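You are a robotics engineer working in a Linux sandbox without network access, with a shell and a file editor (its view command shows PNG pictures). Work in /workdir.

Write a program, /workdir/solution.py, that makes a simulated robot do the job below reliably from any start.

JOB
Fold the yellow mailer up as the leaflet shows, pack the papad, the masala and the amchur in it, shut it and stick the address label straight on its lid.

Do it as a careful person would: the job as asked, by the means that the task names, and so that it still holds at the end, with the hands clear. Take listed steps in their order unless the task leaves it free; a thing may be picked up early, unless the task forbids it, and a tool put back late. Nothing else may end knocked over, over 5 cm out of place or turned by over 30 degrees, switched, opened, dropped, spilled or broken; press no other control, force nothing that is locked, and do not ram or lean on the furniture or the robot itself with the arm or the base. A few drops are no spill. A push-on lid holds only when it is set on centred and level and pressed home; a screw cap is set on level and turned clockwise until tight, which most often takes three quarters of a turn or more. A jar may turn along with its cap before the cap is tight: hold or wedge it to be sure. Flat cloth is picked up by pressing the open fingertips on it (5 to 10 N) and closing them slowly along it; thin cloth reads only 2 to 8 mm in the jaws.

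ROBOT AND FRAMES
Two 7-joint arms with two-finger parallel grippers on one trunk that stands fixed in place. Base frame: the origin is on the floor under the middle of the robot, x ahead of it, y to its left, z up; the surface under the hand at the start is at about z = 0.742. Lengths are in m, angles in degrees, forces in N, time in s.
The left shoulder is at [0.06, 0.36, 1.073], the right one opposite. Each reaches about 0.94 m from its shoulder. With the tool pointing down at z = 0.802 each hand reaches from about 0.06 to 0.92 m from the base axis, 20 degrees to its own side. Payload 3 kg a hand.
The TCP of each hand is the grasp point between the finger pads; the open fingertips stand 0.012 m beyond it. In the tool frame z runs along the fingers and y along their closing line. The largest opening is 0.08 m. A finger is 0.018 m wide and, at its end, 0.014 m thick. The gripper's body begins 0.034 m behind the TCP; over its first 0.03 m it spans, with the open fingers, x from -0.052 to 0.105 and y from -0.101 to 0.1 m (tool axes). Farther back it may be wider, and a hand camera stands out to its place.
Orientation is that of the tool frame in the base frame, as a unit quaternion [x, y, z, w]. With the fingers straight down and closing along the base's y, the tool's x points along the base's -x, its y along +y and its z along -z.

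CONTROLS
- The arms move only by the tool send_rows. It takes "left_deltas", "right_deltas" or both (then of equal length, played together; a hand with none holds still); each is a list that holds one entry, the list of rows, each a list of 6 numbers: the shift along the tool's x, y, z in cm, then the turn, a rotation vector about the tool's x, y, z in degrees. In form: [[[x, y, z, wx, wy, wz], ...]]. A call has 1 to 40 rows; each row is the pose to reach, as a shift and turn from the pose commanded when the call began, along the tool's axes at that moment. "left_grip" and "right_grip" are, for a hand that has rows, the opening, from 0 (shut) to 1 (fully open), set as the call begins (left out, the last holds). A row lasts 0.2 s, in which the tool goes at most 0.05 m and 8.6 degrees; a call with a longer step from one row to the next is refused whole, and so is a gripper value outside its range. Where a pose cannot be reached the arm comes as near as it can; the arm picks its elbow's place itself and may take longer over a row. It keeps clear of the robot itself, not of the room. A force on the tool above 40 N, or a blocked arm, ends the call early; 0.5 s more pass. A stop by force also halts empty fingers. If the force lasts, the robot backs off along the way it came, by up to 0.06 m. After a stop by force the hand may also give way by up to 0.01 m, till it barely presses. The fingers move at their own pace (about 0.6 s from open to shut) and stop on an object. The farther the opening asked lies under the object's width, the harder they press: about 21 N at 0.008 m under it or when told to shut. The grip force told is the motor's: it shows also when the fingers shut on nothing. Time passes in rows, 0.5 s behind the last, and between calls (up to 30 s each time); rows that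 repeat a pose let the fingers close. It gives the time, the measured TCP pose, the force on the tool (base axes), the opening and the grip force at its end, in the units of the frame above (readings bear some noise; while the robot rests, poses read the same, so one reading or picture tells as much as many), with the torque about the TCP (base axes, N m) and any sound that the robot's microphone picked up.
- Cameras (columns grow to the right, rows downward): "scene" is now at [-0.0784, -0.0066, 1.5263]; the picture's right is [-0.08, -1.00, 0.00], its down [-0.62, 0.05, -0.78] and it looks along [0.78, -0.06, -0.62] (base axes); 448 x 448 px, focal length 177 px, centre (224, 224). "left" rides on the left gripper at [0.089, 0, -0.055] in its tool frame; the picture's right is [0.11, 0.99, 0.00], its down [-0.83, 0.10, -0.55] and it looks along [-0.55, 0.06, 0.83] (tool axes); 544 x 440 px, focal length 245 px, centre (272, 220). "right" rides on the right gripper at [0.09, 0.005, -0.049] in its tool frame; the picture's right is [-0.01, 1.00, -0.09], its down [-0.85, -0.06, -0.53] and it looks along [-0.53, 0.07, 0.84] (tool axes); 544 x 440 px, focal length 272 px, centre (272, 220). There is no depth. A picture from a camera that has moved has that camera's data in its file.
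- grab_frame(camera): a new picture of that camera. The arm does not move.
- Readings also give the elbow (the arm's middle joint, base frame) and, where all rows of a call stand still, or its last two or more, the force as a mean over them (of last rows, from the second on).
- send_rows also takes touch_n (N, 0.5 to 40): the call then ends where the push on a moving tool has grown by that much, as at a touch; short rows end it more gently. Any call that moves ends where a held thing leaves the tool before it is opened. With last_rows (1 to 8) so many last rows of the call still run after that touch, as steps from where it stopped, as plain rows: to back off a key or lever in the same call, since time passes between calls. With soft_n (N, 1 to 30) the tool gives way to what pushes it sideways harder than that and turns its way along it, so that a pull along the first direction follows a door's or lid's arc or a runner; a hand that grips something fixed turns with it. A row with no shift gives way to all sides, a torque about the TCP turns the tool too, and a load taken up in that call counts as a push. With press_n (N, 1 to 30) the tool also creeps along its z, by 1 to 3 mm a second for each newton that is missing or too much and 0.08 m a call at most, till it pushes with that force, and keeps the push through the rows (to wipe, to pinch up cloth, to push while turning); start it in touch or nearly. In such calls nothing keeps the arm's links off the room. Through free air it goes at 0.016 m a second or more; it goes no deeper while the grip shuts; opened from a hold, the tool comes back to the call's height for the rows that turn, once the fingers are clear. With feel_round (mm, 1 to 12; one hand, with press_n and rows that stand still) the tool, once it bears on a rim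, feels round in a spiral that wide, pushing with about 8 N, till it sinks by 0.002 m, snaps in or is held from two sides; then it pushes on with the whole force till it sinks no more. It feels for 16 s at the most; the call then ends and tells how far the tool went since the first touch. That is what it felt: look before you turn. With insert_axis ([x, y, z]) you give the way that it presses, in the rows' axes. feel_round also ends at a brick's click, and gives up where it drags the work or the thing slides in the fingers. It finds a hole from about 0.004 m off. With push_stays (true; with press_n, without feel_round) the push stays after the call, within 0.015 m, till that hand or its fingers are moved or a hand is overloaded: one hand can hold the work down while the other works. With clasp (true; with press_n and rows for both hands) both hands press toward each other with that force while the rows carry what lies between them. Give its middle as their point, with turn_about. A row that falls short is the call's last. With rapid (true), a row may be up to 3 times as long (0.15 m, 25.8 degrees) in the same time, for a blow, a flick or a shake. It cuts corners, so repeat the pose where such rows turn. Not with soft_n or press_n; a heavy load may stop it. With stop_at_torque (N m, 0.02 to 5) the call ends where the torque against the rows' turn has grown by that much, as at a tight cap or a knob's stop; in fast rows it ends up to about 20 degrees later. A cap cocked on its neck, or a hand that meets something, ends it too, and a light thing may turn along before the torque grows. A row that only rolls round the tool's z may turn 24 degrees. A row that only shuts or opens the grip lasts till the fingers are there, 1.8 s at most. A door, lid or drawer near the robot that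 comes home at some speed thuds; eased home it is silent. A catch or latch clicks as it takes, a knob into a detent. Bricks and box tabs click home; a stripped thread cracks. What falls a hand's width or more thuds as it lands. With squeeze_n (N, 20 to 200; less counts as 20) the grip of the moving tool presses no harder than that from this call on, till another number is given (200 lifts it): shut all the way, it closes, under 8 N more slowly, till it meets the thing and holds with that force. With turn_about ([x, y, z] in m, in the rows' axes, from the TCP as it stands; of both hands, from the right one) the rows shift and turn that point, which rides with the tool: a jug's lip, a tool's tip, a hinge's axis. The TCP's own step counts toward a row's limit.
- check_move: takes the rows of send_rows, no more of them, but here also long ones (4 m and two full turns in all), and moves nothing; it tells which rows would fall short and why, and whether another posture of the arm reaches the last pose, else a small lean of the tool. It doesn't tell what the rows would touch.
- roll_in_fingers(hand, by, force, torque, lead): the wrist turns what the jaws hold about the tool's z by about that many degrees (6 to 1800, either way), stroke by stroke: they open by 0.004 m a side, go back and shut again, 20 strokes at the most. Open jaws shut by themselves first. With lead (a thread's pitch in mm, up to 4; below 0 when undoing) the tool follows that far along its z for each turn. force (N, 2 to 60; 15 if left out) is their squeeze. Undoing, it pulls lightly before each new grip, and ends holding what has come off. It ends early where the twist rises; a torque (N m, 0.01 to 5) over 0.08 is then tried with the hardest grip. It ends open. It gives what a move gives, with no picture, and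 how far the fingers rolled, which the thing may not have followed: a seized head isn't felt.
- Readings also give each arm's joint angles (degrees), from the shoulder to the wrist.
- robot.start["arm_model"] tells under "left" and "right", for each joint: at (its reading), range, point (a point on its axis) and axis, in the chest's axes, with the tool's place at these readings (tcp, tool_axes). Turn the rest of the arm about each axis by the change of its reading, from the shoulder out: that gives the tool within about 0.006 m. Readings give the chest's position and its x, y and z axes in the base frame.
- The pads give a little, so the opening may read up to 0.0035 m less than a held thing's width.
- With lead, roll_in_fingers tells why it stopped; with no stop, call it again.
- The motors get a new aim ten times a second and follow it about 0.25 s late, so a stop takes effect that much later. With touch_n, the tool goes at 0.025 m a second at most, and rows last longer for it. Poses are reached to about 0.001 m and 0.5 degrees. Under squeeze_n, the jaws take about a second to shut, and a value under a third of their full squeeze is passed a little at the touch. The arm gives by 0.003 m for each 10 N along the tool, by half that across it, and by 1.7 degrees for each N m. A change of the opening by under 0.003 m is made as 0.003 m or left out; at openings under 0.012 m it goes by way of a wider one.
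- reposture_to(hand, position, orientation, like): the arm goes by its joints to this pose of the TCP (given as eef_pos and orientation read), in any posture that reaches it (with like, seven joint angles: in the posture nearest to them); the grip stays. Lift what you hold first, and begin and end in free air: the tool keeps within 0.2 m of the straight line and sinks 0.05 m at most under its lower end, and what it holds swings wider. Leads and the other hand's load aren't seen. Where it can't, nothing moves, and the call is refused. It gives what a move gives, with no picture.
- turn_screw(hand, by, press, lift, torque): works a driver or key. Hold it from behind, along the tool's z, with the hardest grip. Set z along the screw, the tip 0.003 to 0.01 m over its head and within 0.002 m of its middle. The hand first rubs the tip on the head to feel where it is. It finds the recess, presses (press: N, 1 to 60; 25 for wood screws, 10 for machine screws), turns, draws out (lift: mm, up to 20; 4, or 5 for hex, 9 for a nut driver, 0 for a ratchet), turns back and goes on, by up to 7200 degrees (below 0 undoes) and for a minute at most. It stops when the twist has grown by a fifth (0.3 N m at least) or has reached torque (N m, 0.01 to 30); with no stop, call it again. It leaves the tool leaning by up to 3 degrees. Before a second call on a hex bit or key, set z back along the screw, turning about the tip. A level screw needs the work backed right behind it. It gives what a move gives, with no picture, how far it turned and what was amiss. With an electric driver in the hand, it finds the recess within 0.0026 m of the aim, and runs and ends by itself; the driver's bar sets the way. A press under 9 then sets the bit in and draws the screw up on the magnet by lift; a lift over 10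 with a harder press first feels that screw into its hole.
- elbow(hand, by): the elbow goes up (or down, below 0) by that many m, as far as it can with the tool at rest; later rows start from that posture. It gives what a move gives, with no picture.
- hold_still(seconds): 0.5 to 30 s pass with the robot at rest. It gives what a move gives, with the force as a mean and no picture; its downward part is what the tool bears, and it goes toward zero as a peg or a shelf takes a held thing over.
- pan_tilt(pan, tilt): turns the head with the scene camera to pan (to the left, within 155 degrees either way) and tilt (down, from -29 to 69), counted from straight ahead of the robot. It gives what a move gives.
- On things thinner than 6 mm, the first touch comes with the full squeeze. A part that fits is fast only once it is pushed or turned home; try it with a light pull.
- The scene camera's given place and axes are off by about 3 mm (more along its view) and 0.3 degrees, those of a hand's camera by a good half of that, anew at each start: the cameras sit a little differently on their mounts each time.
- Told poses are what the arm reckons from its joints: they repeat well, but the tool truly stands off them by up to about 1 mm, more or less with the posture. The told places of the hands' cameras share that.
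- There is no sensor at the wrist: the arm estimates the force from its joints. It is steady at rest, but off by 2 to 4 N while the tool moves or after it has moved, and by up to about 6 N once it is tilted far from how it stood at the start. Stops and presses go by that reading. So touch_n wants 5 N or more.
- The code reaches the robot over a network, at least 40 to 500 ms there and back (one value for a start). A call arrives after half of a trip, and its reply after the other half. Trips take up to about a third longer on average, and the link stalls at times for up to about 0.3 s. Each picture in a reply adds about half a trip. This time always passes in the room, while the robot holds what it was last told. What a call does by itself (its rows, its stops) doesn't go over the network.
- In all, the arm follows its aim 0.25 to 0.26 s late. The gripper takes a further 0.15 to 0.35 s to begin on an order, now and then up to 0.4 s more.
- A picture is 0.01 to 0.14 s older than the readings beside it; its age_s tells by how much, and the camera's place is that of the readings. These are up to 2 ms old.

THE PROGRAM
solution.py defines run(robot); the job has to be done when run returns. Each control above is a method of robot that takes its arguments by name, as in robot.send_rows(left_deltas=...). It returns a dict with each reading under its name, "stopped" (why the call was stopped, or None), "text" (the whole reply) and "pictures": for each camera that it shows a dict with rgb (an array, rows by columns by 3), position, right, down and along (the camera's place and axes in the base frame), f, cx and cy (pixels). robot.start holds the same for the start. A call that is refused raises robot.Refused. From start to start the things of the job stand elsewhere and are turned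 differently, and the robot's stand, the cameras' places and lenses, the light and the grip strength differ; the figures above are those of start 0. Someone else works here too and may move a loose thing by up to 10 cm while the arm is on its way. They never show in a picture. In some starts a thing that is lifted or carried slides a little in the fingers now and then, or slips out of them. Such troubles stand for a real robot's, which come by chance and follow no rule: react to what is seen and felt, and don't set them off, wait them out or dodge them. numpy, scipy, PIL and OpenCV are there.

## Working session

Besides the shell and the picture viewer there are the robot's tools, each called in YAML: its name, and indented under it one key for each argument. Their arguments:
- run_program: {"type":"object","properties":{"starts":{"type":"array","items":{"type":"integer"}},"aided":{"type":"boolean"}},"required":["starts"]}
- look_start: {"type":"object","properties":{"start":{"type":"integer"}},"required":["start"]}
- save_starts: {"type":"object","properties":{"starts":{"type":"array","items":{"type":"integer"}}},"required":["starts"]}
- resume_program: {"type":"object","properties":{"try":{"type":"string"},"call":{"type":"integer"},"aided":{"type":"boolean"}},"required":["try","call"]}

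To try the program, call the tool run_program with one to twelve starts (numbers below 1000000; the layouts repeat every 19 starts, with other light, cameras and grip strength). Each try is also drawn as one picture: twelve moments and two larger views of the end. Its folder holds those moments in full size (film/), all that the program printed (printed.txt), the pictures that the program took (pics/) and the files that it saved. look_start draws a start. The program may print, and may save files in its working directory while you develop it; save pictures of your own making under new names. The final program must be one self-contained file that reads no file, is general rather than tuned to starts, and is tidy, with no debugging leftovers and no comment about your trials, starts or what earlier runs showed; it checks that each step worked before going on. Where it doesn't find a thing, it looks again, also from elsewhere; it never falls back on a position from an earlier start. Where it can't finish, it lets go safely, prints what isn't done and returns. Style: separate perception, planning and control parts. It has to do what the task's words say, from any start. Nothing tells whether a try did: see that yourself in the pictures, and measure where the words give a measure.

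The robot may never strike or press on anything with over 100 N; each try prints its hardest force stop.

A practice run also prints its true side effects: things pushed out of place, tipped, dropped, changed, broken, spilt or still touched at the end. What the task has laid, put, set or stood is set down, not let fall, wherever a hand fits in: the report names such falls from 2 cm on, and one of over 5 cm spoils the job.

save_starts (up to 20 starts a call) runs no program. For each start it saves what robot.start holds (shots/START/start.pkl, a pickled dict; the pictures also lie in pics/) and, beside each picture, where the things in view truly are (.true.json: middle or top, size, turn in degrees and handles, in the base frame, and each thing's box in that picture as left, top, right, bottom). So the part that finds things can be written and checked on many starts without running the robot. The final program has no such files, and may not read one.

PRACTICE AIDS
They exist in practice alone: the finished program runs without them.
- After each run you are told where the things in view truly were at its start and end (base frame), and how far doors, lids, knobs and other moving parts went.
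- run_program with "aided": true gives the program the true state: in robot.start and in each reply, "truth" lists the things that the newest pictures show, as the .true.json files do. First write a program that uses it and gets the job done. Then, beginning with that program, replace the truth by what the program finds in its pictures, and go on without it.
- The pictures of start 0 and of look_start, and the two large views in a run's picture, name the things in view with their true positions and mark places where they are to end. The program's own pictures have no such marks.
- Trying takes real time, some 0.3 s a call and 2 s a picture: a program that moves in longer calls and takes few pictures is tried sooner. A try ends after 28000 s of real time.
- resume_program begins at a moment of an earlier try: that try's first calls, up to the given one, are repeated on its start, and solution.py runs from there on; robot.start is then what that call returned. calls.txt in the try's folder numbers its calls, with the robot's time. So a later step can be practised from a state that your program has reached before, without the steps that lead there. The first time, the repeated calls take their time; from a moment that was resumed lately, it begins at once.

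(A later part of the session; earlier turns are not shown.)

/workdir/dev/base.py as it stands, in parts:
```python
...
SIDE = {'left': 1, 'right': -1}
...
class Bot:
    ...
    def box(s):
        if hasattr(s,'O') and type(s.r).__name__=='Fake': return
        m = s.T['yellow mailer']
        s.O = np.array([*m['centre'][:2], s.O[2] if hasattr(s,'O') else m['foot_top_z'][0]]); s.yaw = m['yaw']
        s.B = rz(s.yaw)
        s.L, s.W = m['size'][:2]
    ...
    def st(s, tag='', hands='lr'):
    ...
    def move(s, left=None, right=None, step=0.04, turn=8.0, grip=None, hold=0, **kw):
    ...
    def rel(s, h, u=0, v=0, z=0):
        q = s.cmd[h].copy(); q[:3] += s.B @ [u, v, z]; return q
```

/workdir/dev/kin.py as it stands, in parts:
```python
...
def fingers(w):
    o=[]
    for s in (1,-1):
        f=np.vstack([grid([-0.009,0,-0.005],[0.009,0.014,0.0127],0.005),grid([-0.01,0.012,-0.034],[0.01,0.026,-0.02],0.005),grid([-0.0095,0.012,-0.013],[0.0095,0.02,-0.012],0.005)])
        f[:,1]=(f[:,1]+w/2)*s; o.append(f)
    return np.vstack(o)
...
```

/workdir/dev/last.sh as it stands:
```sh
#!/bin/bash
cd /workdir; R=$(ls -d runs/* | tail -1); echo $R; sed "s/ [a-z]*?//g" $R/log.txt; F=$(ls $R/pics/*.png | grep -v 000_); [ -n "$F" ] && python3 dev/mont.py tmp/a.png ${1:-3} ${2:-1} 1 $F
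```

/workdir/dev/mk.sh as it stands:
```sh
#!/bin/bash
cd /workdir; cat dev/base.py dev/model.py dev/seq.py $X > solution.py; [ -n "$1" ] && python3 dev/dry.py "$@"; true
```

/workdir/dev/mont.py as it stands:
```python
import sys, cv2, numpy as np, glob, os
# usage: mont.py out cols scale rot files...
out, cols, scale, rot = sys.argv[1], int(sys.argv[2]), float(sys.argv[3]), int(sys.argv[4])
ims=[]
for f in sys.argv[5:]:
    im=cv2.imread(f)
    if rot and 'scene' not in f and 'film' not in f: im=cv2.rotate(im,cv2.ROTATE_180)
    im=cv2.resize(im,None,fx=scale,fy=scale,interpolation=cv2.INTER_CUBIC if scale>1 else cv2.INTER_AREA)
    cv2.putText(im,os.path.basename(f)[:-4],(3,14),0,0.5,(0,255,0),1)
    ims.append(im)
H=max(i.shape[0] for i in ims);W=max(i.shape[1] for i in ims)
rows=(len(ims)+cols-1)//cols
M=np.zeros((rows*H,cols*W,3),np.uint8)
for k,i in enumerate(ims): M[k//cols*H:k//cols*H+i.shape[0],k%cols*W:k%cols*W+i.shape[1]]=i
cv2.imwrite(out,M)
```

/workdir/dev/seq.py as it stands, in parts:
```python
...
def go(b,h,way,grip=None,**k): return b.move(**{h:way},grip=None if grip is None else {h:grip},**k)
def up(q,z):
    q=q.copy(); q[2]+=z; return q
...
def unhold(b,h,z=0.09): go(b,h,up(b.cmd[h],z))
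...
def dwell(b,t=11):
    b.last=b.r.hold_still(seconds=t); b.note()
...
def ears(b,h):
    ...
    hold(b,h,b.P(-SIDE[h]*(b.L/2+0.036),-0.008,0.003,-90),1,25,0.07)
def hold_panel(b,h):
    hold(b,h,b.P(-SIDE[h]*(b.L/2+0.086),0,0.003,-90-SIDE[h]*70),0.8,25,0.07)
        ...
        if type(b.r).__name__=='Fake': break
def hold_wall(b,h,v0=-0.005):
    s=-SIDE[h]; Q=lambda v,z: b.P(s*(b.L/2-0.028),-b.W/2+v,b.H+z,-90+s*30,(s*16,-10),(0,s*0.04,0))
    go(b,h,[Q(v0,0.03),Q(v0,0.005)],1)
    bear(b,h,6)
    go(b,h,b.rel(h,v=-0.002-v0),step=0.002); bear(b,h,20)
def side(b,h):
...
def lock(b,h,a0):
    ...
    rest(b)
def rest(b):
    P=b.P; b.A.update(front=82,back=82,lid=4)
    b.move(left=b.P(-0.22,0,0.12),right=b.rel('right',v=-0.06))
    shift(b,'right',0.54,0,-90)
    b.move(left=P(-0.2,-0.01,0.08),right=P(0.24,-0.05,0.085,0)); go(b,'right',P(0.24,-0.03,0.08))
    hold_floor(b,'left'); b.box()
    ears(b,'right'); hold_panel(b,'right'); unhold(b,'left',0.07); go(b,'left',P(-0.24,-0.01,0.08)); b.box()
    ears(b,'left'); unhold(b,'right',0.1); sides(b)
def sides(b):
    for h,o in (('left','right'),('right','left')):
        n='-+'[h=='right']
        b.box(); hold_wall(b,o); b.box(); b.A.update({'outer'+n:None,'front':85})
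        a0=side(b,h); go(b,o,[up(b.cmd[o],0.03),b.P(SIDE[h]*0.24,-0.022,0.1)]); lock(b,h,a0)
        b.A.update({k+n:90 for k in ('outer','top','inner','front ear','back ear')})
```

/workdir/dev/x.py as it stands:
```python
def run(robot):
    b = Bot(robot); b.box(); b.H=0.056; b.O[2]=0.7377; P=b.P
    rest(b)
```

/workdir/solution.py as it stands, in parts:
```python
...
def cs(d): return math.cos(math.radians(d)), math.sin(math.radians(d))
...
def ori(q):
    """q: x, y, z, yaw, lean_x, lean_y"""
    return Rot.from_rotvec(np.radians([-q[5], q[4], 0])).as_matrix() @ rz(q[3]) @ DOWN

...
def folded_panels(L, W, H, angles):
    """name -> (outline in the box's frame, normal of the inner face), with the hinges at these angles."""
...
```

```bash
cd /workdir && dev/last.sh 2 1.3 2>/dev/null | grep -v ' ear[0-9]\|held l\|held r'
```

```text
runs/048_start3
[3] wall r:35.2,-56.6,27.7 F1.3,-0.3,3.3 w2 M0,0,1 y0 t0 | b=81 f=82 l=4
[6] moved r:36.0,-64.2,85.1 F-1.3,0.8,2.8 w36 M1,-6,1 y0 t0 | b=80 f=78 l=3
[10] hold l:-124.6,-7.5,2.6 F-4.0,-6.9,21.9 w80 M0,0,1 y0 t0 | b=80 f=78
[12] edge 0.1 r:186.8,-59.0,21.1 F7.0,0.3,2.4 w79 M0,0,1 y0 t0 |
[17] rel M0,0,1 y0 t0 | rfe=79
[20] edge -2.4 r:189.3,62.1,16.4 F9.5,1.5,2.4 w79 M0,1,1 y0 t0 |
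[25] rel M-1,8,1 y2 t0 | rbe=70 rfe=61
[28] hold r:175.0,0.2,2.2 F3.8,-5.5,21.6 w64 M0,7,1 y2 t0 | rbe=70 rfe=63
[32] edge -1.8 l:-188.7,-59.2,20.4 F-8.3,0.9,2.1 w79 M0,0,1 y0 t0 | rbe=70 rfe=63
[37] rel M0,0,1 y0 t0 | lfe=78 rbe=70 rfe=63
[40] edge -1.7 l:-188.5,62.2,17.0 F-8.8,-1.5,2.1 w79 M0,2,1 y0 t0 | lbe=2 rbe=70 rfe=63
[45] rel M0,2,1 y0 t0 | lfe=78 rbe=70 rfe=63
[49] bear r:94.8,-37.4,52.9 F-0.5,-0.5,2.5 w80 M0,0,1 y0 t0 | f=80 rbe=70 rfe=63
[50] bear r:94.9,-37.2,51.3 F0.5,-1.4,5.1 w80 M0,0,1 y0 t0 | f=80 rbe=70 rfe=63
[52] bear r:95.2,-34.3,50.8 F2.2,-3.7,14.6 w80 M0,0,1 y0 t0 | f=83 rbe=70 rfe=63
[53] bear r:94.9,-33.4,50.5 F3.4,-3.8,21.3 w80 M0,0,1 y0 t0 | f=84 rbe=70 rfe=63
[54] touch l:-248.0,-21.5,0.5 F-1.1,-0.3,4.2 w44 M0,0,1 y0 t0 | f=85 rbe=70 rfe=63
[55] edge 1.0 l:-240.2,-22.0,0.8 F-2.0,0.4,0.1 w44 M0,0,1 y0 t0 | f=85 rbe=70 rfe=63
[56] p78 l:-194.2,-21.5,35.4 F-1.4,1.1,0.7 w44 r:94.9,-33.0,50.5 F6.9,-2.6,21.1 w80 M0,0,1 y0 t0 | f=84 lfe=78 li=58 lo=2 lt=19 rbe=70 rfe=63
[57] lo45 l:-143.3,-21.5,74.6 F0.1,1.6,0.1 w44 M0,0,1 y0 t0 | lfe=78 li=29 lt=6 rbe=70 rfe=63
[58] lo90 l:-79.5,-22.5,68.4 F-0.3,0.3,0.8 w44 M0,0,1 y0 t0 | f=84 lfe=78 lt=6 rbe=70 rfe=63
[59] be90 l:-76.6,-21.4,62.3 F0.4,-0.1,2.0 w44 M0,0,1 y0 t0 | f=84 lfe=78 lt=6 rbe=70 rfe=63
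[60] be115 l:-74.3,-22.1,48.4 F0.1,-0.4,1.2 w44 M0,0,1 y0 t0 | f=84 lfe=78 lt=6 rbe=70 rfe=63
[61] be140 l:-76.3,-21.9,28.2 F1.6,-0.4,1.2 w44 M0,0,1 y0 t0 | f=84 lfe=78 li=29 lt=6 rbe=70 rfe=63
[62] w28 l:-76.5,-21.6,23.7 F0.6,-0.2,1.2 w28 M0,0,1 y0 t0 | f=84 lfe=84 li=29 lt=6 rbe=70 rfe=63
[64] pinch l:-84.0,-21.7,23.4 F2.4,0.6,5.3 w3 M3,-3,1 y-2 t0 | b=80 f=82 lfe=87 li=29 lt=6 l=3
[66] lean l:-89.9,-21.4,12.1 F-0.1,0.1,0.2 w14 M3,-3,1 y-2 t0 | b=80 f=81 lfe=78 li=29 lt=6
[67] press l:-89.7,-18.8,7.7 F0.6,3.6,11.3 w14 M3,-3,1 y-2 t0 | b=80 f=85 lfe=78 li=29 lt=6
[68] lean l:-92.5,-21.2,12.4 F0.5,-0.2,-0.4 w14 M4,-4,1 y-2 t0 | b=80 f=82 lfe=78 li=29 lt=6
[69] press l:-91.3,-18.7,7.5 F-1.7,2.5,10.9 w14 M4,-4,1 y-2 t0 | b=80 f=85 lfe=78 li=29 lt=6
[70] lean l:-93.9,-21.6,13.1 F1.4,0.3,0.3 w14 M4,-4,1 y-2 t0 | b=80 f=82 lfe=75 li=29 lt=6
[71] press l:-93.1,-18.5,7.1 F-0.8,3.0,9.9 w14 M4,-4,1 y-2 t0 | b=80 f=85 lfe=74 li=29 lt=6
[73] free l:-84.1,-21.7,83.7 F-1.0,0.8,0.1 w36 M4,-7,1 y-2 t0 | b=80 f=83 lfe=76 li=29 lt=6 l=3
[75] bear l:-94.7,-37.2,52.6 F1.3,-0.4,1.2 w80 M0,0,1 y0 t0 | b=80 f=83 lfe=76 li=29 lt=6
[76] bear l:-94.7,-36.9,51.1 F0.3,0.1,5.3 w80 M0,0,1 y0 t0 | b=80 f=82 lfe=76 li=29 lt=6
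[78] bear l:-94.9,-32.5,50.9 F-2.6,-1.3,14.0 w80 M0,0,1 y0 t0 | b=80 f=87 lfe=76 li=29 lt=6
[79] bear l:-94.8,-32.5,50.6 F-3.1,-2.2,19.5 w80 M0,0,1 y0 t0 | b=80 f=87 lfe=76 li=29 lt=6
[80] touch r:248.5,-21.3,0.1 F2.6,-1.3,5.0 w44 M0,0,1 y0 t0 | f=87 lfe=76 li=29 lt=6
[81] edge 0.5 r:240.6,-21.6,0.3 F4.3,1.1,1.7 w43 M0,0,1 y0 t0 | f=87 lfe=76 li=29 lt=6
[82] p78 l:-94.8,-32.6,50.5 F-3.1,-2.0,19.8 w80 r:195.0,-22.0,36.0 F4.3,0.4,2.1 w44 M0,1,1 y0 t0 | f=87 lfe=76 li=29 lt=6 rfe=63 ri=53 ro=4 rt=20
[83] lo45 r:143.9,-21.6,75.6 F-0.6,1.0,1.3 w44 M0,3,1 y0 t0 | lfe=76 li=29 lt=6 rbe=70 rfe=66 ri=26 ro=6 rt=7
[84] lo90 r:80.5,-21.9,69.5 F0.9,-1.2,2.9 w44 M0,3,1 y0 t0 | lfe=76 li=29 lt=6 rbe=70 rfe=66 ro=6 rt=7
[85] be90 r:77.7,-22.0,63.8 F-0.6,-0.2,0.5 w44 M0,3,1 y0 t0 | f=84 lfe=76 li=29 lt=6 rbe=70 rfe=66 ro=6 rt=7
[86] be115 r:74.1,-21.1,52.0 F3.9,0.7,9.9 w44 M0,3,1 y0 t0 | f=85 lfe=76 li=29 lt=6 rbe=70 rfe=66 ro=6 rt=7
STOP in row 3 (right hand): the force on the tool passed its limit at 46 N (the readings are from after the stop); the commanded pose is now the me
[87] be140 r:74.2,-13.4,48.7 F-0.6,1.5,3.3 w44 M0,4,1 y0 t0 | f=91 lfe=76 li=29 lt=6 rbe=70 rfe=62 ro=4 rt=7
STOP in row 13 (right hand): the force on the tool passed its limit at 43 N (the readings are from after the stop); the commanded pose is now the m
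[88] w28 r:74.3,-12.6,46.9 F-2.1,0.5,3.9 w28 M2,2,1 y-2 t0 | f=92 lfe=76 li=29 lt=6 rbe=70 rfe=78 ro=2 rt=7
[90] pinch r:84.4,-21.6,22.2 F0.3,0.5,2.4 w0 M15,-6,1 y-3 t0 | b=79 f=83 li=28 l=3 rbe=70 rfe=78 ri=26 ro=5 rt=7
[92] lean r:90.0,-21.8,13.1 F0.2,0.7,1.6 w14 M15,-6,1 y-3 t0 | b=79 f=82 li=28 l=3 rbe=70 rfe=63 ri=26 ro=5 rt=7
[93] press r:89.8,-22.2,4.2 F3.4,-0.5,6.7 w14 M14,-8,1 y-4 t0 | b=79 f=83 li=28 l=3 rbe=70 rfe=62 ri=26 ro=5 rt=7
[94] lean r:91.8,-21.6,12.8 F0.0,1.0,2.4 w14 M14,-8,1 y-4 t0 | b=79 f=82 li=28 l=3 rbe=70 rfe=63 ri=26 ro=5 rt=7
[95] press r:91.9,-21.5,5.4 F1.6,-1.4,8.1 w14 M14,-8,1 y-4 t0 | b=79 f=84 li=28 l=3 rbe=70 rfe=62 ri=26 ro=5 rt=7
[96] lean r:93.0,-21.8,13.6 F0.9,-0.6,1.7 w14 M14,-8,1 y-5 t0 | b=79 f=82 li=28 l=3 rbe=70 rfe=63 ri=26 ro=5 rt=7
[97] press r:93.1,-21.8,5.5 F2.6,-3.5,9.1 w14 M14,-8,1 y-5 t0 | b=79 f=82 li=28 l=3 rbe=70 rfe=63 ri=26 ro=5 rt=7
[99] free r:84.5,-22.2,84.3 F0.5,-0.2,1.4 w36 M13,-9,1 y-5 t0 | b=79 f=81 li=28 l=3 rbe=70 rfe=63 ri=26 ro=5 rt=7
```

```bash
cd /workdir; sed "s/ [a-z]*?//g" runs/048_start3/log.txt | sed -n '4,33p' | grep -v 'lfe=[0-9]* *$' | cut -c1-110; echo; sed "s/ [a-z]*?//g" runs/036_start3/log.txt | grep '^\[6[0-9]\]' | cut -c1-110
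```

```text
[12] edge 0.1 r:186.8,-59.0,21.1 F7.0,0.3,2.4 w79 M0,0,1 y0 t0 |
[13] ear25 r:183.0,-36.9,23.4 F4.2,0.8,3.7 w80 M0,0,1 y0 t0 | rfe=24
[14] ear61 r:164.0,-13.9,24.7 F3.6,3.2,3.6 w80 M0,0,1 y0 t0 | rfe=61
[15] ear138 r:113.4,-19.7,24.2 F1.2,-0.0,0.9 w80 M0,0,1 y0 t0 | rfe=136
[16] held r:113.4,-19.6,24.2 F1.3,0.1,0.6 w80 M0,0,1 y0 t0 | rfe=136
[17] rel M0,0,1 y0 t0 | rfe=79
[20] edge -2.4 r:189.3,62.1,16.4 F9.5,1.5,2.4 w79 M0,1,1 y0 t0 |
[21] ear25 r:185.6,40.0,19.7 F5.4,-0.0,3.9 w80 M0,1,1 y0 t0 | rbe=13 rfe=79
[22] ear61 r:167.3,15.7,22.4 F5.6,-2.7,5.9 w79 M-1,4,1 y1 t0 | rbe=52 rfe=79
[23] ear138 r:112.9,18.0,22.5 F-2.3,-7.0,8.1 w80 M-1,8,1 y2 t0 | rbe=121 rfe=79
[24] held r:113.0,18.1,22.3 F-2.3,-6.6,7.9 w80 M-1,8,1 y2 t0 | rbe=121 rfe=79
[25] rel M-1,8,1 y2 t0 | rbe=70 rfe=61
[28] hold r:175.0,0.2,2.2 F3.8,-5.5,21.6 w64 M0,7,1 y2 t0 | rbe=70 rfe=63
[32] edge -1.8 l:-188.7,-59.2,20.4 F-8.3,0.9,2.1 w79 M0,0,1 y0 t0 | rbe=70 rfe=63
[33] ear25 l:-185.4,-37.4,23.0 F-4.1,0.2,3.2 w79 M0,0,1 y0 t0 | lfe=15 rbe=70 rfe=63
[34] ear61 l:-166.7,-13.1,25.8 F-2.5,3.5,3.1 w79 M-0,-1,1 y1 t0 | lfe=57 rbe=70 rfe=63
[35] ear138 l:-115.3,-19.8,24.1 F-0.4,0.1,0.5 w80 M-0,-1,1 y1 t0 | lfe=134 rbe=70 rfe=63
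[36] held l:-115.4,-19.6,24.1 F-0.4,0.3,0.4 w80 M-0,-1,1 y0 t0 | lfe=134 rbe=70 rfe=63
[37] rel M0,0,1 y0 t0 | lfe=78 rbe=70 rfe=63
[40] edge -1.7 l:-188.5,62.2,17.0 F-8.8,-1.5,2.1 w79 M0,2,1 y0 t0 | lbe=2 rbe=70 rfe=63
[41] ear25 l:-182.8,39.4,18.4 F-1.3,-1.8,1.5 w80 M0,2,1 y0 t0 | lfe=78 rbe=70 rfe=63
[42] ear61 l:-165.2,17.2,21.3 F-0.3,-1.2,1.4 w80 M0,2,1 y0 t0 | lfe=78 rbe=70 rfe=63
[43] ear138 l:-115.7,20.8,20.6 F0.2,-2.5,1.9 w80 M0,2,1 y0 t0 | lfe=78 rfe=63
[44] held l:-115.6,20.7,20.6 F0.1,-2.6,1.9 w80 M0,2,1 y0 t0 | lfe=78 rfe=63
[45] rel M0,2,1 y0 t0 | lfe=78 rbe=70 rfe=63
[49] bear r:94.8,-37.4,52.9 F-0.5,-0.5,2.5 w80 M0,0,1 y0 t0 | f=80 rbe=70 rfe=63
[50] bear r:94.9,-37.2,51.3 F0.5,-1.4,5.1 w80 M0,0,1 y0 t0 | f=80 rbe=70 rfe=63
[52] bear r:95.2,-34.3,50.8 F2.2,-3.7,14.6 w80 M0,0,1 y0 t0 | f=83 rbe=70 rfe=63
[53] bear r:94.9,-33.4,50.5 F3.4,-3.8,21.3 w80 M0,0,1 y0 t0 | f=84 rbe=70 rfe=63
[54] touch l:-248.0,-21.5,0.5 F-1.1,-0.3,4.2 w44 M0,0,1 y0 t0 | f=85 rbe=70 rfe=63

[62] edge -0.6 r:187.6,61.8,16.9 F8.6,1.2,3.8 w79 M0,0,1 y0 t0 | rbe=-2
[63] ear25 r:183.7,39.0,20.1 F5.2,1.0,6.1 w80 M0,1,1 y0 t0 | rbe=24 rfe=80
[64] ear61 r:163.5,15.6,22.0 F2.6,1.9,3.3 w80 M0,1,1 y0 t0 | rbe=62 rfe=80
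[65] ear138 r:113.5,20.2,21.4 F3.7,-0.8,0.7 w80 M0,1,1 y0 t0 | rbe=133 rfe=80
[66] held r:113.5,20.1,21.5 F3.4,-0.7,0.7 w80 M0,1,1 y0 t0 | rbe=133 rfe=80
[67] rel M0,1,1 y0 t0 | rbe=77 rfe=80
```

```bash
cd /workdir && for r in 034 035; do echo $r; sed "s/ [a-z]*?//g" runs/${r}_start3/log.txt | grep 'ear\|held\|rel\|STOP' | head -12 | cut -c1-100; done; sed -n '/^def ears/,/^def hold_floor/p' runs/034_start3/solution.py | head -24
```

```text
034
[5] ear61 r:163.6,-28.1,20.4 F8.4,-3.5,3.1 w79 M-2,9,4 y3 t2 | lo=2 rfe=34 ri=2 ro=-7 rt=3
[6] ear142 r:109.3,-21.3,20.6 F0.4,0.3,0.3 w80 M-20,29,1 y12 t0 | f=92 rfe=14
[8] rel M-20,29,1 y12 t0 | f=83 rfe=14
[11] ear22 r:122.8,2.0,15.5 F0.1,0.5,3.4 w80 M-20,29,1 y12 t0 | f=83 rfe=14
[12] ear58 r:105.1,-15.8,19.4 F1.1,-0.6,3.0 w80 M-20,29,1 y12 t0 | f=83 rfe=14
[13] rel M-20,29,1 y12 t0 | rfe=14
[16] ear79 r:149.5,25.8,36.4 F-0.1,-0.5,1.5 w80 M-20,29,1 y12 t0 | rfe=14
[17] ear142 r:111.5,25.4,36.6 F-0.5,-1.0,2.2 w80 M-20,29,1 y12 t0 | rfe=14
[19] rel M-20,29,1 y12 t0 | f=83 rfe=14
[28] ear61 l:-162.2,-27.7,20.0 F0.7,-2.6,2.0 w80 M11,14,1 y-10 t0 | f=89 lfe=9 rfe=14
[29] ear142 l:-110.1,-21.3,20.3 F-0.1,0.2,-0.4 w80 M51,27,1 y-14 t0 | b=72 f=84 lfe=2 rfe=14
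[31] rel M51,28,1 y-15 t0 | b=72 f=83 lfe=2 rfe=14
035
[8] ear25 r:181.8,-36.8,23.9 F4.1,1.0,4.0 w79 M0,0,1 y-1 t0 | f=82 rfe=27
[9] ear61 r:163.0,-15.0,25.5 F3.0,2.2,4.8 w80 M0,0,1 y-1 t0 | rfe=62
[10] ear138 r:113.1,-19.4,24.0 F2.4,1.4,2.5 w80 M0,0,1 y-1 t0 | f=83 rfe=136
[11] held r:113.3,-19.2,24.1 F2.1,1.9,2.7 w80 M0,0,1 y-1 t0 | f=83 rfe=135
[12] rel M0,0,1 y-1 t0 | rfe=79
[16] ear25 r:183.2,39.4,20.9 F5.8,-0.3,5.7 w79 M0,0,1 y0 t0 | rbe=25 rfe=79
[17] ear61 r:164.3,15.6,22.1 F2.8,-0.3,6.1 w80 M0,0,1 y0 t0 | rbe=60 rfe=79
[18] ear138 r:114.0,20.9,21.0 F0.8,-0.7,2.2 w80 M0,1,1 y0 t0 | b=76 rbe=133 rfe=79
[19] held r:114.2,20.9,21.0 F0.7,-0.2,2.0 w80 M0,1,1 y0 t0 | b=75 rbe=133 rfe=79
[20] rel M0,1,1 y0 t0 | rbe=77 rfe=79
[28] ear25 l:-182.6,-38.3,23.6 F-0.8,-0.3,1.4 w80 M1,-1,1 y0 t0 | lfe=25 rbe=77 rfe=79
[29] ear61 l:-164.8,-15.2,24.2 F-2.3,1.3,1.7 w80 M1,-1,1 y0 t0 | lfe=58 rbe=77 rfe=79
def ears(b,h):
    s=-SIDE[h]; e=b.L/2-0.0033; c,sn=cs(83); ear=0.45*b.W; sg='-+'[s>0]
    for t,kind,a0,a1 in ((-1,'front',-20,142),(1,'start',-16,58),(1,'back',16,142)):
        along=np.array([0,t*c,sn]); inward=np.array([0,-t*sn,c]); side=np.array([s,0,0.])
        def E(a):
            c,sn=cs(a); d=side*c+inward*sn; n=-side*sn+inward*c; p=np.array([s*e,t*b.W/2,0.0015])-n*0.0015
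            if kind=='start': return b.P(*(p+along*0.016+d*(ear-0.011)),-90+s*(90-max(0,a)/6),(s*(24+a/15),0),(-0.007,-s*0.04,-0.002))
            lean=(0,np.interp(a,(0,70),(-10,0)) if t<0 else np.interp(a,(20,80),(-30,-20))); m=ori(b.P(0,0,0,-90,lean)).T@b.B@n
            high,deep=(b.H-0.039,0.002) if t<0 else (0.69*b.H+0.003,0.012)
            p+=along*high+d*(ear-0.009)-n*(0.009*abs(m[0])+0.007*abs(m[1])+max(0,m[2])*deep)
            return b.P(*p,-90,lean,(0,s*0.047,-deep))
        q=E(a0); q[:3]+=b.B@[s*0.03,0,0]
        go(b,h,[up(q,0.04)+np.r_[b.B@[s*0.03,0,0],0,0,0],q],1)
        chk(b,'ear',[(E(a),0.08,{'front':84,'back':82,'lid':4,'front ear'+sg:83,('front','back')[t>0]+' ear'+sg:max(a,0)}) for a in range(a0,a1+1,8)])
        for i,p in enumerate(np.array_split(np.arange(a1,a0-1,-9)[::-1],2)):
            go(b,h,[E(a) for a in p]); b.st(f'ear{p[-1]:.0f}',h[0])
        if a1>90: dwell(b)
        go(b,h,[E(a) for a in np.linspace(a1,0.5*a1-12,7)[1:]]); b.st('rel','')
        go(b,h,b.rel(h,u=s*0.05,z=0.02))
def hold_floor(b,h):
```

```bash
cd /workdir && python3 - <<'E'
import json
L=[json.loads(l) for l in open('runs/048_start3/raw.jsonl')]
for i in range(1,8):
    r=L[i]; T={t['name'].replace('yellow mailer ',''):t for t in r.get('truth',[])}
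    t=T.get('yellow mailer')
    print(i,r['time'],t and (t['centre'],t['yaw'],t['tilt'],t['foot_top_z']),r['right_eef_pos'],r['right_force'],r['right_gripper_width'],[ (k,v['now']) for k,v in T.items() if abs(v.get('now',0))>2])
E
```

```text
1 150.5 ([0.512, 0.029, 0.739], -58.0, 0, [0.737, 0.74]) [0.5539, -0.1525, 0.8392] [-2.2, 0.0, 1.5] 0.0679 []
2 153.5 ([0.512, 0.029, 0.739], -58.0, 0, [0.737, 0.74]) [0.4813, -0.0316, 0.7778] [-0.1, -1.5, 3.2] 0.0357 [('front wall', 82.5), ('back wall', 81.6), ('lid', 3.8)]
3 155.2 ([0.512, 0.029, 0.739], -58.0, 0, [0.737, 0.741]) [0.4813, -0.0317, 0.778] [0.4, -1.3, 3.3] 0.0023 [('front wall', 81.7), ('back wall', 81.1), ('lid', 3.7)]
4 157.6 ([0.54, -0.001, 0.739], -90.0, 0, [0.737, 0.741]) [0.4817, -0.0357, 0.7785] [0.3, -1.5, 0.7] 0.0023 [('front wall', 81.3), ('back wall', 80.9), ('lid', 3.7)]
5 159.4 ([0.534, -0.001, 0.739], -90.0, 0, [0.737, 0.74]) [0.4817, -0.0357, 0.7784] [0.3, -1.3, 0.8] 0.0365 [('front wall', 78.2), ('back wall', 79.7), ('lid', 3.3)]
6 161.0 ([0.534, -0.001, 0.739], -90.0, 0, [0.737, 0.74]) [0.4741, -0.036, 0.8354] [0.8, 1.3, 2.8] 0.0365 [('front wall', 78.2), ('lid', 3.3), ('back wall', 79.7)]
7 163.6 ([0.534, -0.001, 0.739], -90.0, 0, [0.737, 0.74]) [0.4844, -0.2419, 0.8353] [1.0, -0.2, 0.9] 0.0365 []
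```

```bash
cd /workdir && X= dev/mk.sh && cat > dev/opt_ear.py <<'E'
import sys,types,numpy as np,itertools
sys.path[:0]=['/workdir/dev','/workdir']
import solution as m, kin
from scipy.spatial import cKDTree
def cloud(L,W,H,A,skip=()):
    pts=[];nm=[]
    for k,(poly,n) in m.folded_panels(L,W,H,A).items():
        if k in skip: continue
        c=poly.mean(0)
        for p,q in zip(poly,np.roll(poly,-1,0)):
            e=np.linspace(p,q,int(np.linalg.norm(p-q)/0.002)+2); pts.append(e)
            for t in np.linspace(0.05,0.95,14): pts.append((c+(e-c)*t)[::2])
        nm+=[k]*(sum(map(len,pts))-len(nm))
    return cKDTree(np.vstack(pts)),nm
def hand(w,sg):
    parts=dict(kin.HANDP); f=kin.fingers(w); n=len(f)//2
    parts['other']=(f[n:] if sg>0 else f[:n],0); own=f[:n] if sg>0 else f[n:]; parts['flare']=(own[own[:,2]<-0.015],0)
    return np.vstack([v for v,r in parts.values()]),np.concatenate([[r]*len(v) for v,r in parts.values()]),sum([[k]*len(v) for k,(v,r) in parts.items()],[])
def pose(L,W,H,t,a,xd,lu,lv,w,sg,zc,ov,wall=85):
    R=m.ori([0,0,0,xd+180,lu,lv]); c,sn=m.cs(wall); along=np.array([0,t*c,sn]); inw=np.array([0,-t*sn,c]); c,sn=m.cs(a)
    d=np.array([1,0,0])*c+inw*sn; n=-np.array([1,0,0])*sn+inw*c
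    K=np.array([[x,sg*(w/2+y),m.TIP] for x in (-0.009,0.009) for y in (0,0.014)])@R.T
    s=K@n; wt=np.exp((s-s.max())/0.002); k=wt@K/wt.sum(); k+=n*(s.max()-k@n)
    return np.array([L/2-0.0033,t*W/2,0.0015])+along*zc+d*(0.45*W-ov)-n*0.0015-k,R,-R[:,2]@n
if __name__=='__main__':
  t,w,sg,zc=int(sys.argv[1]),float(sys.argv[2]),int(sys.argv[3]),float(sys.argv[4]); nm=('front','back')[t>0]
  P,r,hn=hand(w,sg)
  for a in (-12,15,35,60,90,115,138):
    cases=[(S,cloud(*S,{'front':82,'back':82,'lid':4,'back ear+':float(sys.argv[5]),'front ear+':float(sys.argv[5]),nm:wl,nm+' ear+':max(a,0)})) for S in ((0.17,0.101,0.065),(0.17,0.113,0.065),(0.17,0.105,0.053)) for wl in ((77,82) if a<0 or a>95 else (82,91) if a<70 else (79,86))]
    out=[]
    for xd in (15,0,-15,-30,-45,-60,-75,-90,-105):
        best=(-9,)
        for lu,lv in itertools.product(range(-10,41,5),range(-30,21,5)):
            worst=(9,)
            for S,(T,names) in cases:
                p,R,tilt=pose(*S,t,a,xd,lu,lv,w,sg,zc+(S[2]-0.056)*0.4,0.011 if a<100 else 0.015)
                if tilt>(0.02 if a<40 else 0.2): worst=(-9,); break
                X=P@R.T+p; d,i=T.query(X,distance_upper_bound=0.07); d=d-r-0.0015; j=d.argmin(); z=X[:,2]-r
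                worst=min(worst,(d[j],hn[j][:3]+'/'+''.join(x[:2] for x in names[i[j]].split())),(z.min(),'tab'))
                if worst[0]<best[0]: break
            best=max(best,(min(worst[0],0.012)-1e-5*np.hypot(lu,lv),*worst[1:],lu,lv))
        if best[0]>0.0025: out.append(f'{xd}:{best[2]},{best[3]}={best[0]*1000:.0f} {best[1]}')
    print(a,' | '.join(out),flush=True)
E
(python3 dev/opt_ear.py 1 0.04 -1 0.014 0 > tmp/o1.txt &  python3 dev/opt_ear.py -1 0.08 1 0.014 82 > tmp/o2.txt; wait); cat tmp/o1.txt; echo; cat tmp/o2.txt
```

```text
-12 -105:40,15=5 tab
15 -105:40,20=3 oth/ba
35 15:30,10=4 box/wi | 0:30,0=4 oth/ou | -15:30,-5=6 bod/frea
60 -15:35,0=5 tab | -30:35,-5=4 bod/frea | -45:30,-10=3 box/wi | -60:30,-25=3 bod/fr | -75:40,-30=3 tab
90 -30:40,5=7 cam/in | -45:40,-5=9 bod/in | -60:25,-10=10 cam/frea | -75:20,-20=12 brk/frea | -90:20,-25=9 box/wi | -105:30,-30=4 cam/fr
115 -30:40,0=3 pil/wi | -45:40,-5=4 cam/frea | -60:15,-5=4 pil/wi | -75:5,-15=9 cam/fr | -90:10,-20=11 cam/fr | -105:25,-30=6 brk/fr
138 -75:5,-20=4 brk/fr | -90:25,-20=4 cam/fr

-12 15:20,-30=12 bod/frea | 0:20,-25=12 bod/frea | -15:20,-10=12 oth/in | -30:15,-15=12 oth/in | -45:10,-20=12 bod/frea | -60:5,-25=12 bod/frea | -75:0,-30=12 bod/frea | -90:-5,-30=9 bod/fr
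15 15:25,-30=12 oth/baea | 0:15,-30=12 bod/wi | -15:15,-10=12 bod/frea | -30:15,-15=12 bod/frea | -45:10,-25=12 bod/frea | -60:5,-30=12 bod/frea | -75:5,-30=9 bod/fr
35 15:35,-30=8 tab | 0:30,-30=12 bod/wi | -15:15,-15=12 bod/frea | -30:15,-20=12 bod/frea | -45:15,-25=12 fla/frea | -60:10,-30=6 bod/fr
60 0:35,-30=7 bod/wi | -15:20,-15=12 bod/wi | -30:20,-30=12 bod/frea | -45:20,-30=4 bod/fr
90 -15:30,-10=7 bel/wi
115 
138 -90:0,15=3 pil/wi | -105:0,20=6 l7/wi
```

```bash
cd /workdir && cat > dev/opt_ear2.py <<'E'
from opt_ear import *
def pose(L,W,H,t,a,xd,lu,lv,wall=85,ov=0.012,drop=0.016):
    R=m.ori([0,0,0,xd+180,lu,lv]); c,sn=m.cs(wall); along=np.array([0,t*c,sn]); inw=np.array([0,-t*sn,c]); c,sn=m.cs(a)
    d=np.array([1,0,0])*c+inw*sn; n=-np.array([1,0,0])*sn+inw*c
    k=np.array([-t*(0.009-(ov if a<90 else 0)),0.054,m.TIP-0.002])
    return np.array([L/2-0.0033,t*W/2,0.0015])+along*(0.69*H-drop)+d*(0.45*W-(0 if a<90 else ov))-n*0.0015-R@k,R
t=int(sys.argv[1]); nm=('front','back')[t>0]; P,r,hn=hand(0.08,1)
for a in (-12,15,35,60,90,115,138):
    cases=[(S,cloud(*S,{'front':82,'back':82,'lid':4,'back ear+':float(sys.argv[2]),'front ear+':float(sys.argv[2]),nm:wl,nm+' ear+':max(a,0)})) for S in ((0.17,0.101,0.063),(0.17,0.113,0.065),(0.17,0.105,0.053)) for wl in ((77,82) if a<0 or a>95 else (82,91) if a<70 else (79,88))]
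    out=[]
    for xd in ((-45,-55,-65,-75,-90) if t>0 else (-135,-125,-105,-90)):
        best=(-9,)
        for l,k in itertools.product(range(-10,36,5),(0,5)):
            c,s=m.cs(xd); lu,lv=l*c-k*s,l*s+k*c
            worst=(9,)
            for S,(T,names) in cases:
                p,R=pose(*S,t,a,xd,lu,lv,80 if a<0 else 86)
                X=P@R.T+p; d,i=T.query(X,distance_upper_bound=0.07); d=d-r-0.0015; d[[h=='flare' for h in hn]]=1; j=d.argmin(); z=X[:,2]-r
                worst=min(worst,(d[j],hn[j][:3]+'/'+''.join(x[:2] for x in names[i[j]].split())),(z.min(),'tab'))
            best=max(best,(min(worst[0],0.012)-1e-5*np.hypot(l,k),*worst[1:],l,k))
        out.append(f'{xd}:{best[2]},{best[3]}={best[0]*1000:.0f} {best[1]}')
    print(a,' | '.join(out),flush=True)
E
cd dev; (python3 opt_ear2.py 1 0 > ../tmp/o1.txt &  python3 opt_ear2.py -1 82 > ../tmp/o2.txt; wait); cat ../tmp/o1.txt; echo; cat ../tmp/o2.txt; cd ..; python3 - <<'E'
import json,numpy as np
for n in range(19):
    T={}
    for c in ('left','right','scene'):
        for t in json.load(open(f'shots/{n}/pics/000_{c}.true.json'))['things']: T[t['name'].replace('yellow mailer ','')]=t
    m=T['yellow mailer']; k=[t for k,t in T.items() if 'wall top' in k]
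    H=np.mean([np.hypot(*np.subtract(t['pivot'],m['centre'])[:2]) for t in k])-m['size'][0]/2 if k else 0
    print(f"{n}:{m['size'][0]*1000:.0f}x{m['size'][1]*1000:.0f}x{H*1000:.0f}",end=' ')
E
```

```text
-12 -45:30,0=9 bod/wi | -55:35,0=8 tab | -65:35,0=8 tab | -75:35,0=7 bod/wi | -90:35,0=0 bod/wi
15 -45:30,0=12 bod/wi | -55:30,0=12 bod/wi | -65:30,0=12 bod/wi | -75:30,0=11 bod/wi | -90:35,0=11 tab
35 -45:25,5=10 tab | -55:35,0=12 tab | -65:20,0=12 bel/wi | -75:20,0=12 bod/wi | -90:20,0=12 bod/wi
60 -45:35,5=1 box/wi | -55:35,5=5 box/wi | -65:30,5=9 box/wi | -75:35,0=11 box/wi | -90:10,0=12 box/wi
90 -45:35,5=-1 box/wi | -55:35,0=1 box/wi | -65:35,0=5 bod/fr | -75:30,0=9 box/wi | -90:25,0=12 oth/in
115 -45:25,5=-1 box/wi | -55:35,0=-1 box/wi | -65:35,0=5 tab | -75:30,0=7 cam/frea | -90:20,0=12 oth/in
138 -45:35,0=-1 box/wi | -55:30,0=-1 box/wi | -65:35,5=-0 box/wi | -75:10,0=-1 box/wi | -90:25,0=7 cam/frea

-12 -135:-10,0=12 bod/frea | -125:-10,0=11 bod/frea | -105:-10,0=9 bod/frea | -90:20,0=12 bod/fr
15 -135:0,0=12 bod/frea | -125:0,0=12 bod/frea | -105:-5,0=12 bod/fr | -90:-5,0=12 bod/frea
35 -135:0,0=12 bod/frea | -125:0,0=12 bod/frea | -105:0,0=12 bod/frea | -90:0,5=12 tab
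60 -135:0,0=12 bod/frea | -125:0,0=12 bod/frea | -105:0,0=12 bod/frea | -90:0,0=12 bod/frea
90 -135:0,0=12 bod/frea | -125:0,0=12 bod/frea | -105:0,0=12 bod/frea | -90:0,0=12 bod/frea
115 -135:0,0=12 bod/frea | -125:0,0=12 bod/frea | -105:0,0=12 bod/frea | -90:0,0=12 bod/frea
138 -135:-10,0=12 bod/fr | -125:0,0=12 bod/frea | -105:0,0=12 bod/frea | -90:0,0=12 bod/frea
0:189x105x63 1:176x109x64 2:190x101x54 3:177x106x56 4:193x108x64 5:195x108x58 6:189x101x60 7:164x113x62 8:164x108x56 9:168x108x59 10:170x109x61 11:174x106x55 12:190x102x54 13:171x105x55 14:181x106x59 15:185x108x53 16:163x112x57 17:183x110x58 18:164x106x53 
```

```bash
cd /workdir && python3 - <<'E'
s=open('dev/seq.py').read()
a=s.index("def ears(b,h):"); e=s.index("def hold_panel")
s=s[:a]+'''def need(b,k,lo):
    if type(b.r).__name__!='Fake' and k in b.fresh and b.T[k]['now']<lo: raise RuntimeError(k)
def ear(b,h,t):
    s=-SIDE[h]; ear=0.45*b.W; sg='-+'[s>0]; wall=('front','back')[t>0]; e=b.L/2-0.0033
    def E(a,out=0):
        c,sn=cs(np.interp(a,(-12,15),(80,87))); along=np.array([0,t*c,sn]); inward=np.array([0,-t*sn,c]); side=np.array([s,0,0.])
        c,sn=cs(a); d=side*c+inward*sn; n=-side*sn+inward*c; ov=0.012
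        p=np.array([s*(e+out),t*b.W/2,0.0015])-n*0.0015+along*(0.69*b.H-0.0135-t*0.0025)+d*(ear-(0 if a<90 else ov))
        xd=-90+s*t*np.interp(a,(15,55),(35,0)); l=0 if t<0 else np.interp(a,(15,55),(30,22))
        return b.P(*p,xd,l*np.array(cs(xd)),(-t*(0.009-(ov if a<90 else 0)),s*0.054,-0.002))
    go(b,h,[up(E(-12,0.045),0.025),E(-12)],1)
    b.A[wall+' ear'+sg]=None
    for p in ((-5,2,9,17,25),(32,39,46,53,61),(70,80,90,100,110,120,130,140)):
        go(b,h,[E(a) for a in p]); b.st(f'ear{p[-1]:.0f}',h[0])
    dwell(b,8)
    go(b,h,[E(a) for a in range(126,65,-12)]); b.st('rel',''); need(b,f'{h} {wall} ear',72)
    b.A[wall+' ear'+sg]=80
    go(b,h,b.rel(h,u=s*0.07,z=0.01))
def hold_floor(b,h):
    s=-SIDE[h]; Q=lambda v,z: b.P(s*(b.L/2+0.026),b.W/2-0.047+v,z,-90)
    go(b,h,[Q(-0.012,0.075),Q(-0.008,0.015),Q(0,0.007)],1); go(b,h,Q(0,0.003-25/3000),step=0.0015); b.st('hold',h[0])
def prop_back(b,h):
    s=-SIDE[h]; Q=lambda u,v: b.P(s*(b.L/2+b.H-0.032+u),b.W/2+v,b.H+0.06,-90,(s*20,0),(0.009,s*0.054,0))
    go(b,h,[up(b.cmd[h],0.025),Q(0.04,-0.06),Q(0.04,0.04),Q(0,0.04)]); go(b,h,Q(0,0.005),step=0.006); b.st('prop',h[0])
    return [Q(0,0.025),Q(0.04,0.025),Q(0.04,-0.06)]
'''+s[e:]
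a=s.index("def rest(b):")
s=s[:a]+'''def rest(b):
    P=b.P; b.A.update(front=82,back=82,lid=4)
    b.move(left=P(-0.2,-0.01,0.08),right=P(0.24,-0.03,0.08))
    hold_floor(b,'left'); b.box(); ear(b,'right',1)
    go(b,'left',[b.rel('left',v=-0.008,z=0.015),b.rel('left',v=-0.012,z=0.09)]); b.box(); hold_wall(b,'left',0.03); ear(b,'right',-1)
    hold_panel(b,'right'); go(b,'left',[up(b.cmd['left'],0.03),P(-0.24,-0.01,0.08)]); b.box()
    ear(b,'left',1); ear(b,'left',-1); unhold(b,'right',0.1); sides(b)
def sides(b):
    for h,o in (('left','right'),('right','left')):
        n='-+'[h=='right']
        b.box(); hold_wall(b,o,b.L/2-0.028); b.box(); b.A.update({'outer'+n:None,'front':85})
        a0=side(b,h); need(b,h+' outer wall',80)
        if h=='left': away=prop_back(b,o)
        else: go(b,o,[up(b.cmd[o],0.03),b.P(SIDE[h]*0.24,-0.022,0.1)])
        lock(b,h,a0); need(b,h+' wall top',75)
        if h=='left': go(b,o,away)
        b.A.update({k+n:90 for k in ('outer','top','inner','front ear','back ear')})
'''
s=s.replace("def hold_wall(b,h,v0=-0.005):","def hold_wall(b,h,u,v0=-0.007):").replace("b.P(s*(b.L/2-0.028),-b.W/2+v","b.P(s*u,-b.W/2+v").replace("v=-0.002-v0","v=0.0025")
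open('dev/seq.py','w').write(s)
E
X=dev/x.py dev/mk.sh 3 runs/033_start3 48 | grep -v '^side\|^ear\|sure'
```

```text
call 2 hold_floor+2: 155 ('body', 'body') row 6/11 l/box/wing- 2@10; l/pilot/lid 3@10; l/pilot/wing- 3@10;
call 3 hold_floor+2: 156 ('body', 'body') row 0/9 l/pilot/lid 2@8; l/box/wing- 2@2; l/box/back ear- 0@8; l/pilot/wing- 2@8;
call 53 prop_back+2: 96 ('body', 'body') row 5/6 r/f+/wing+ -1@4;
call 60 sides+8: 98 ('body', 'body') row 0/12 r/f+/wing+ -1@0;
time 206 calls 82
```

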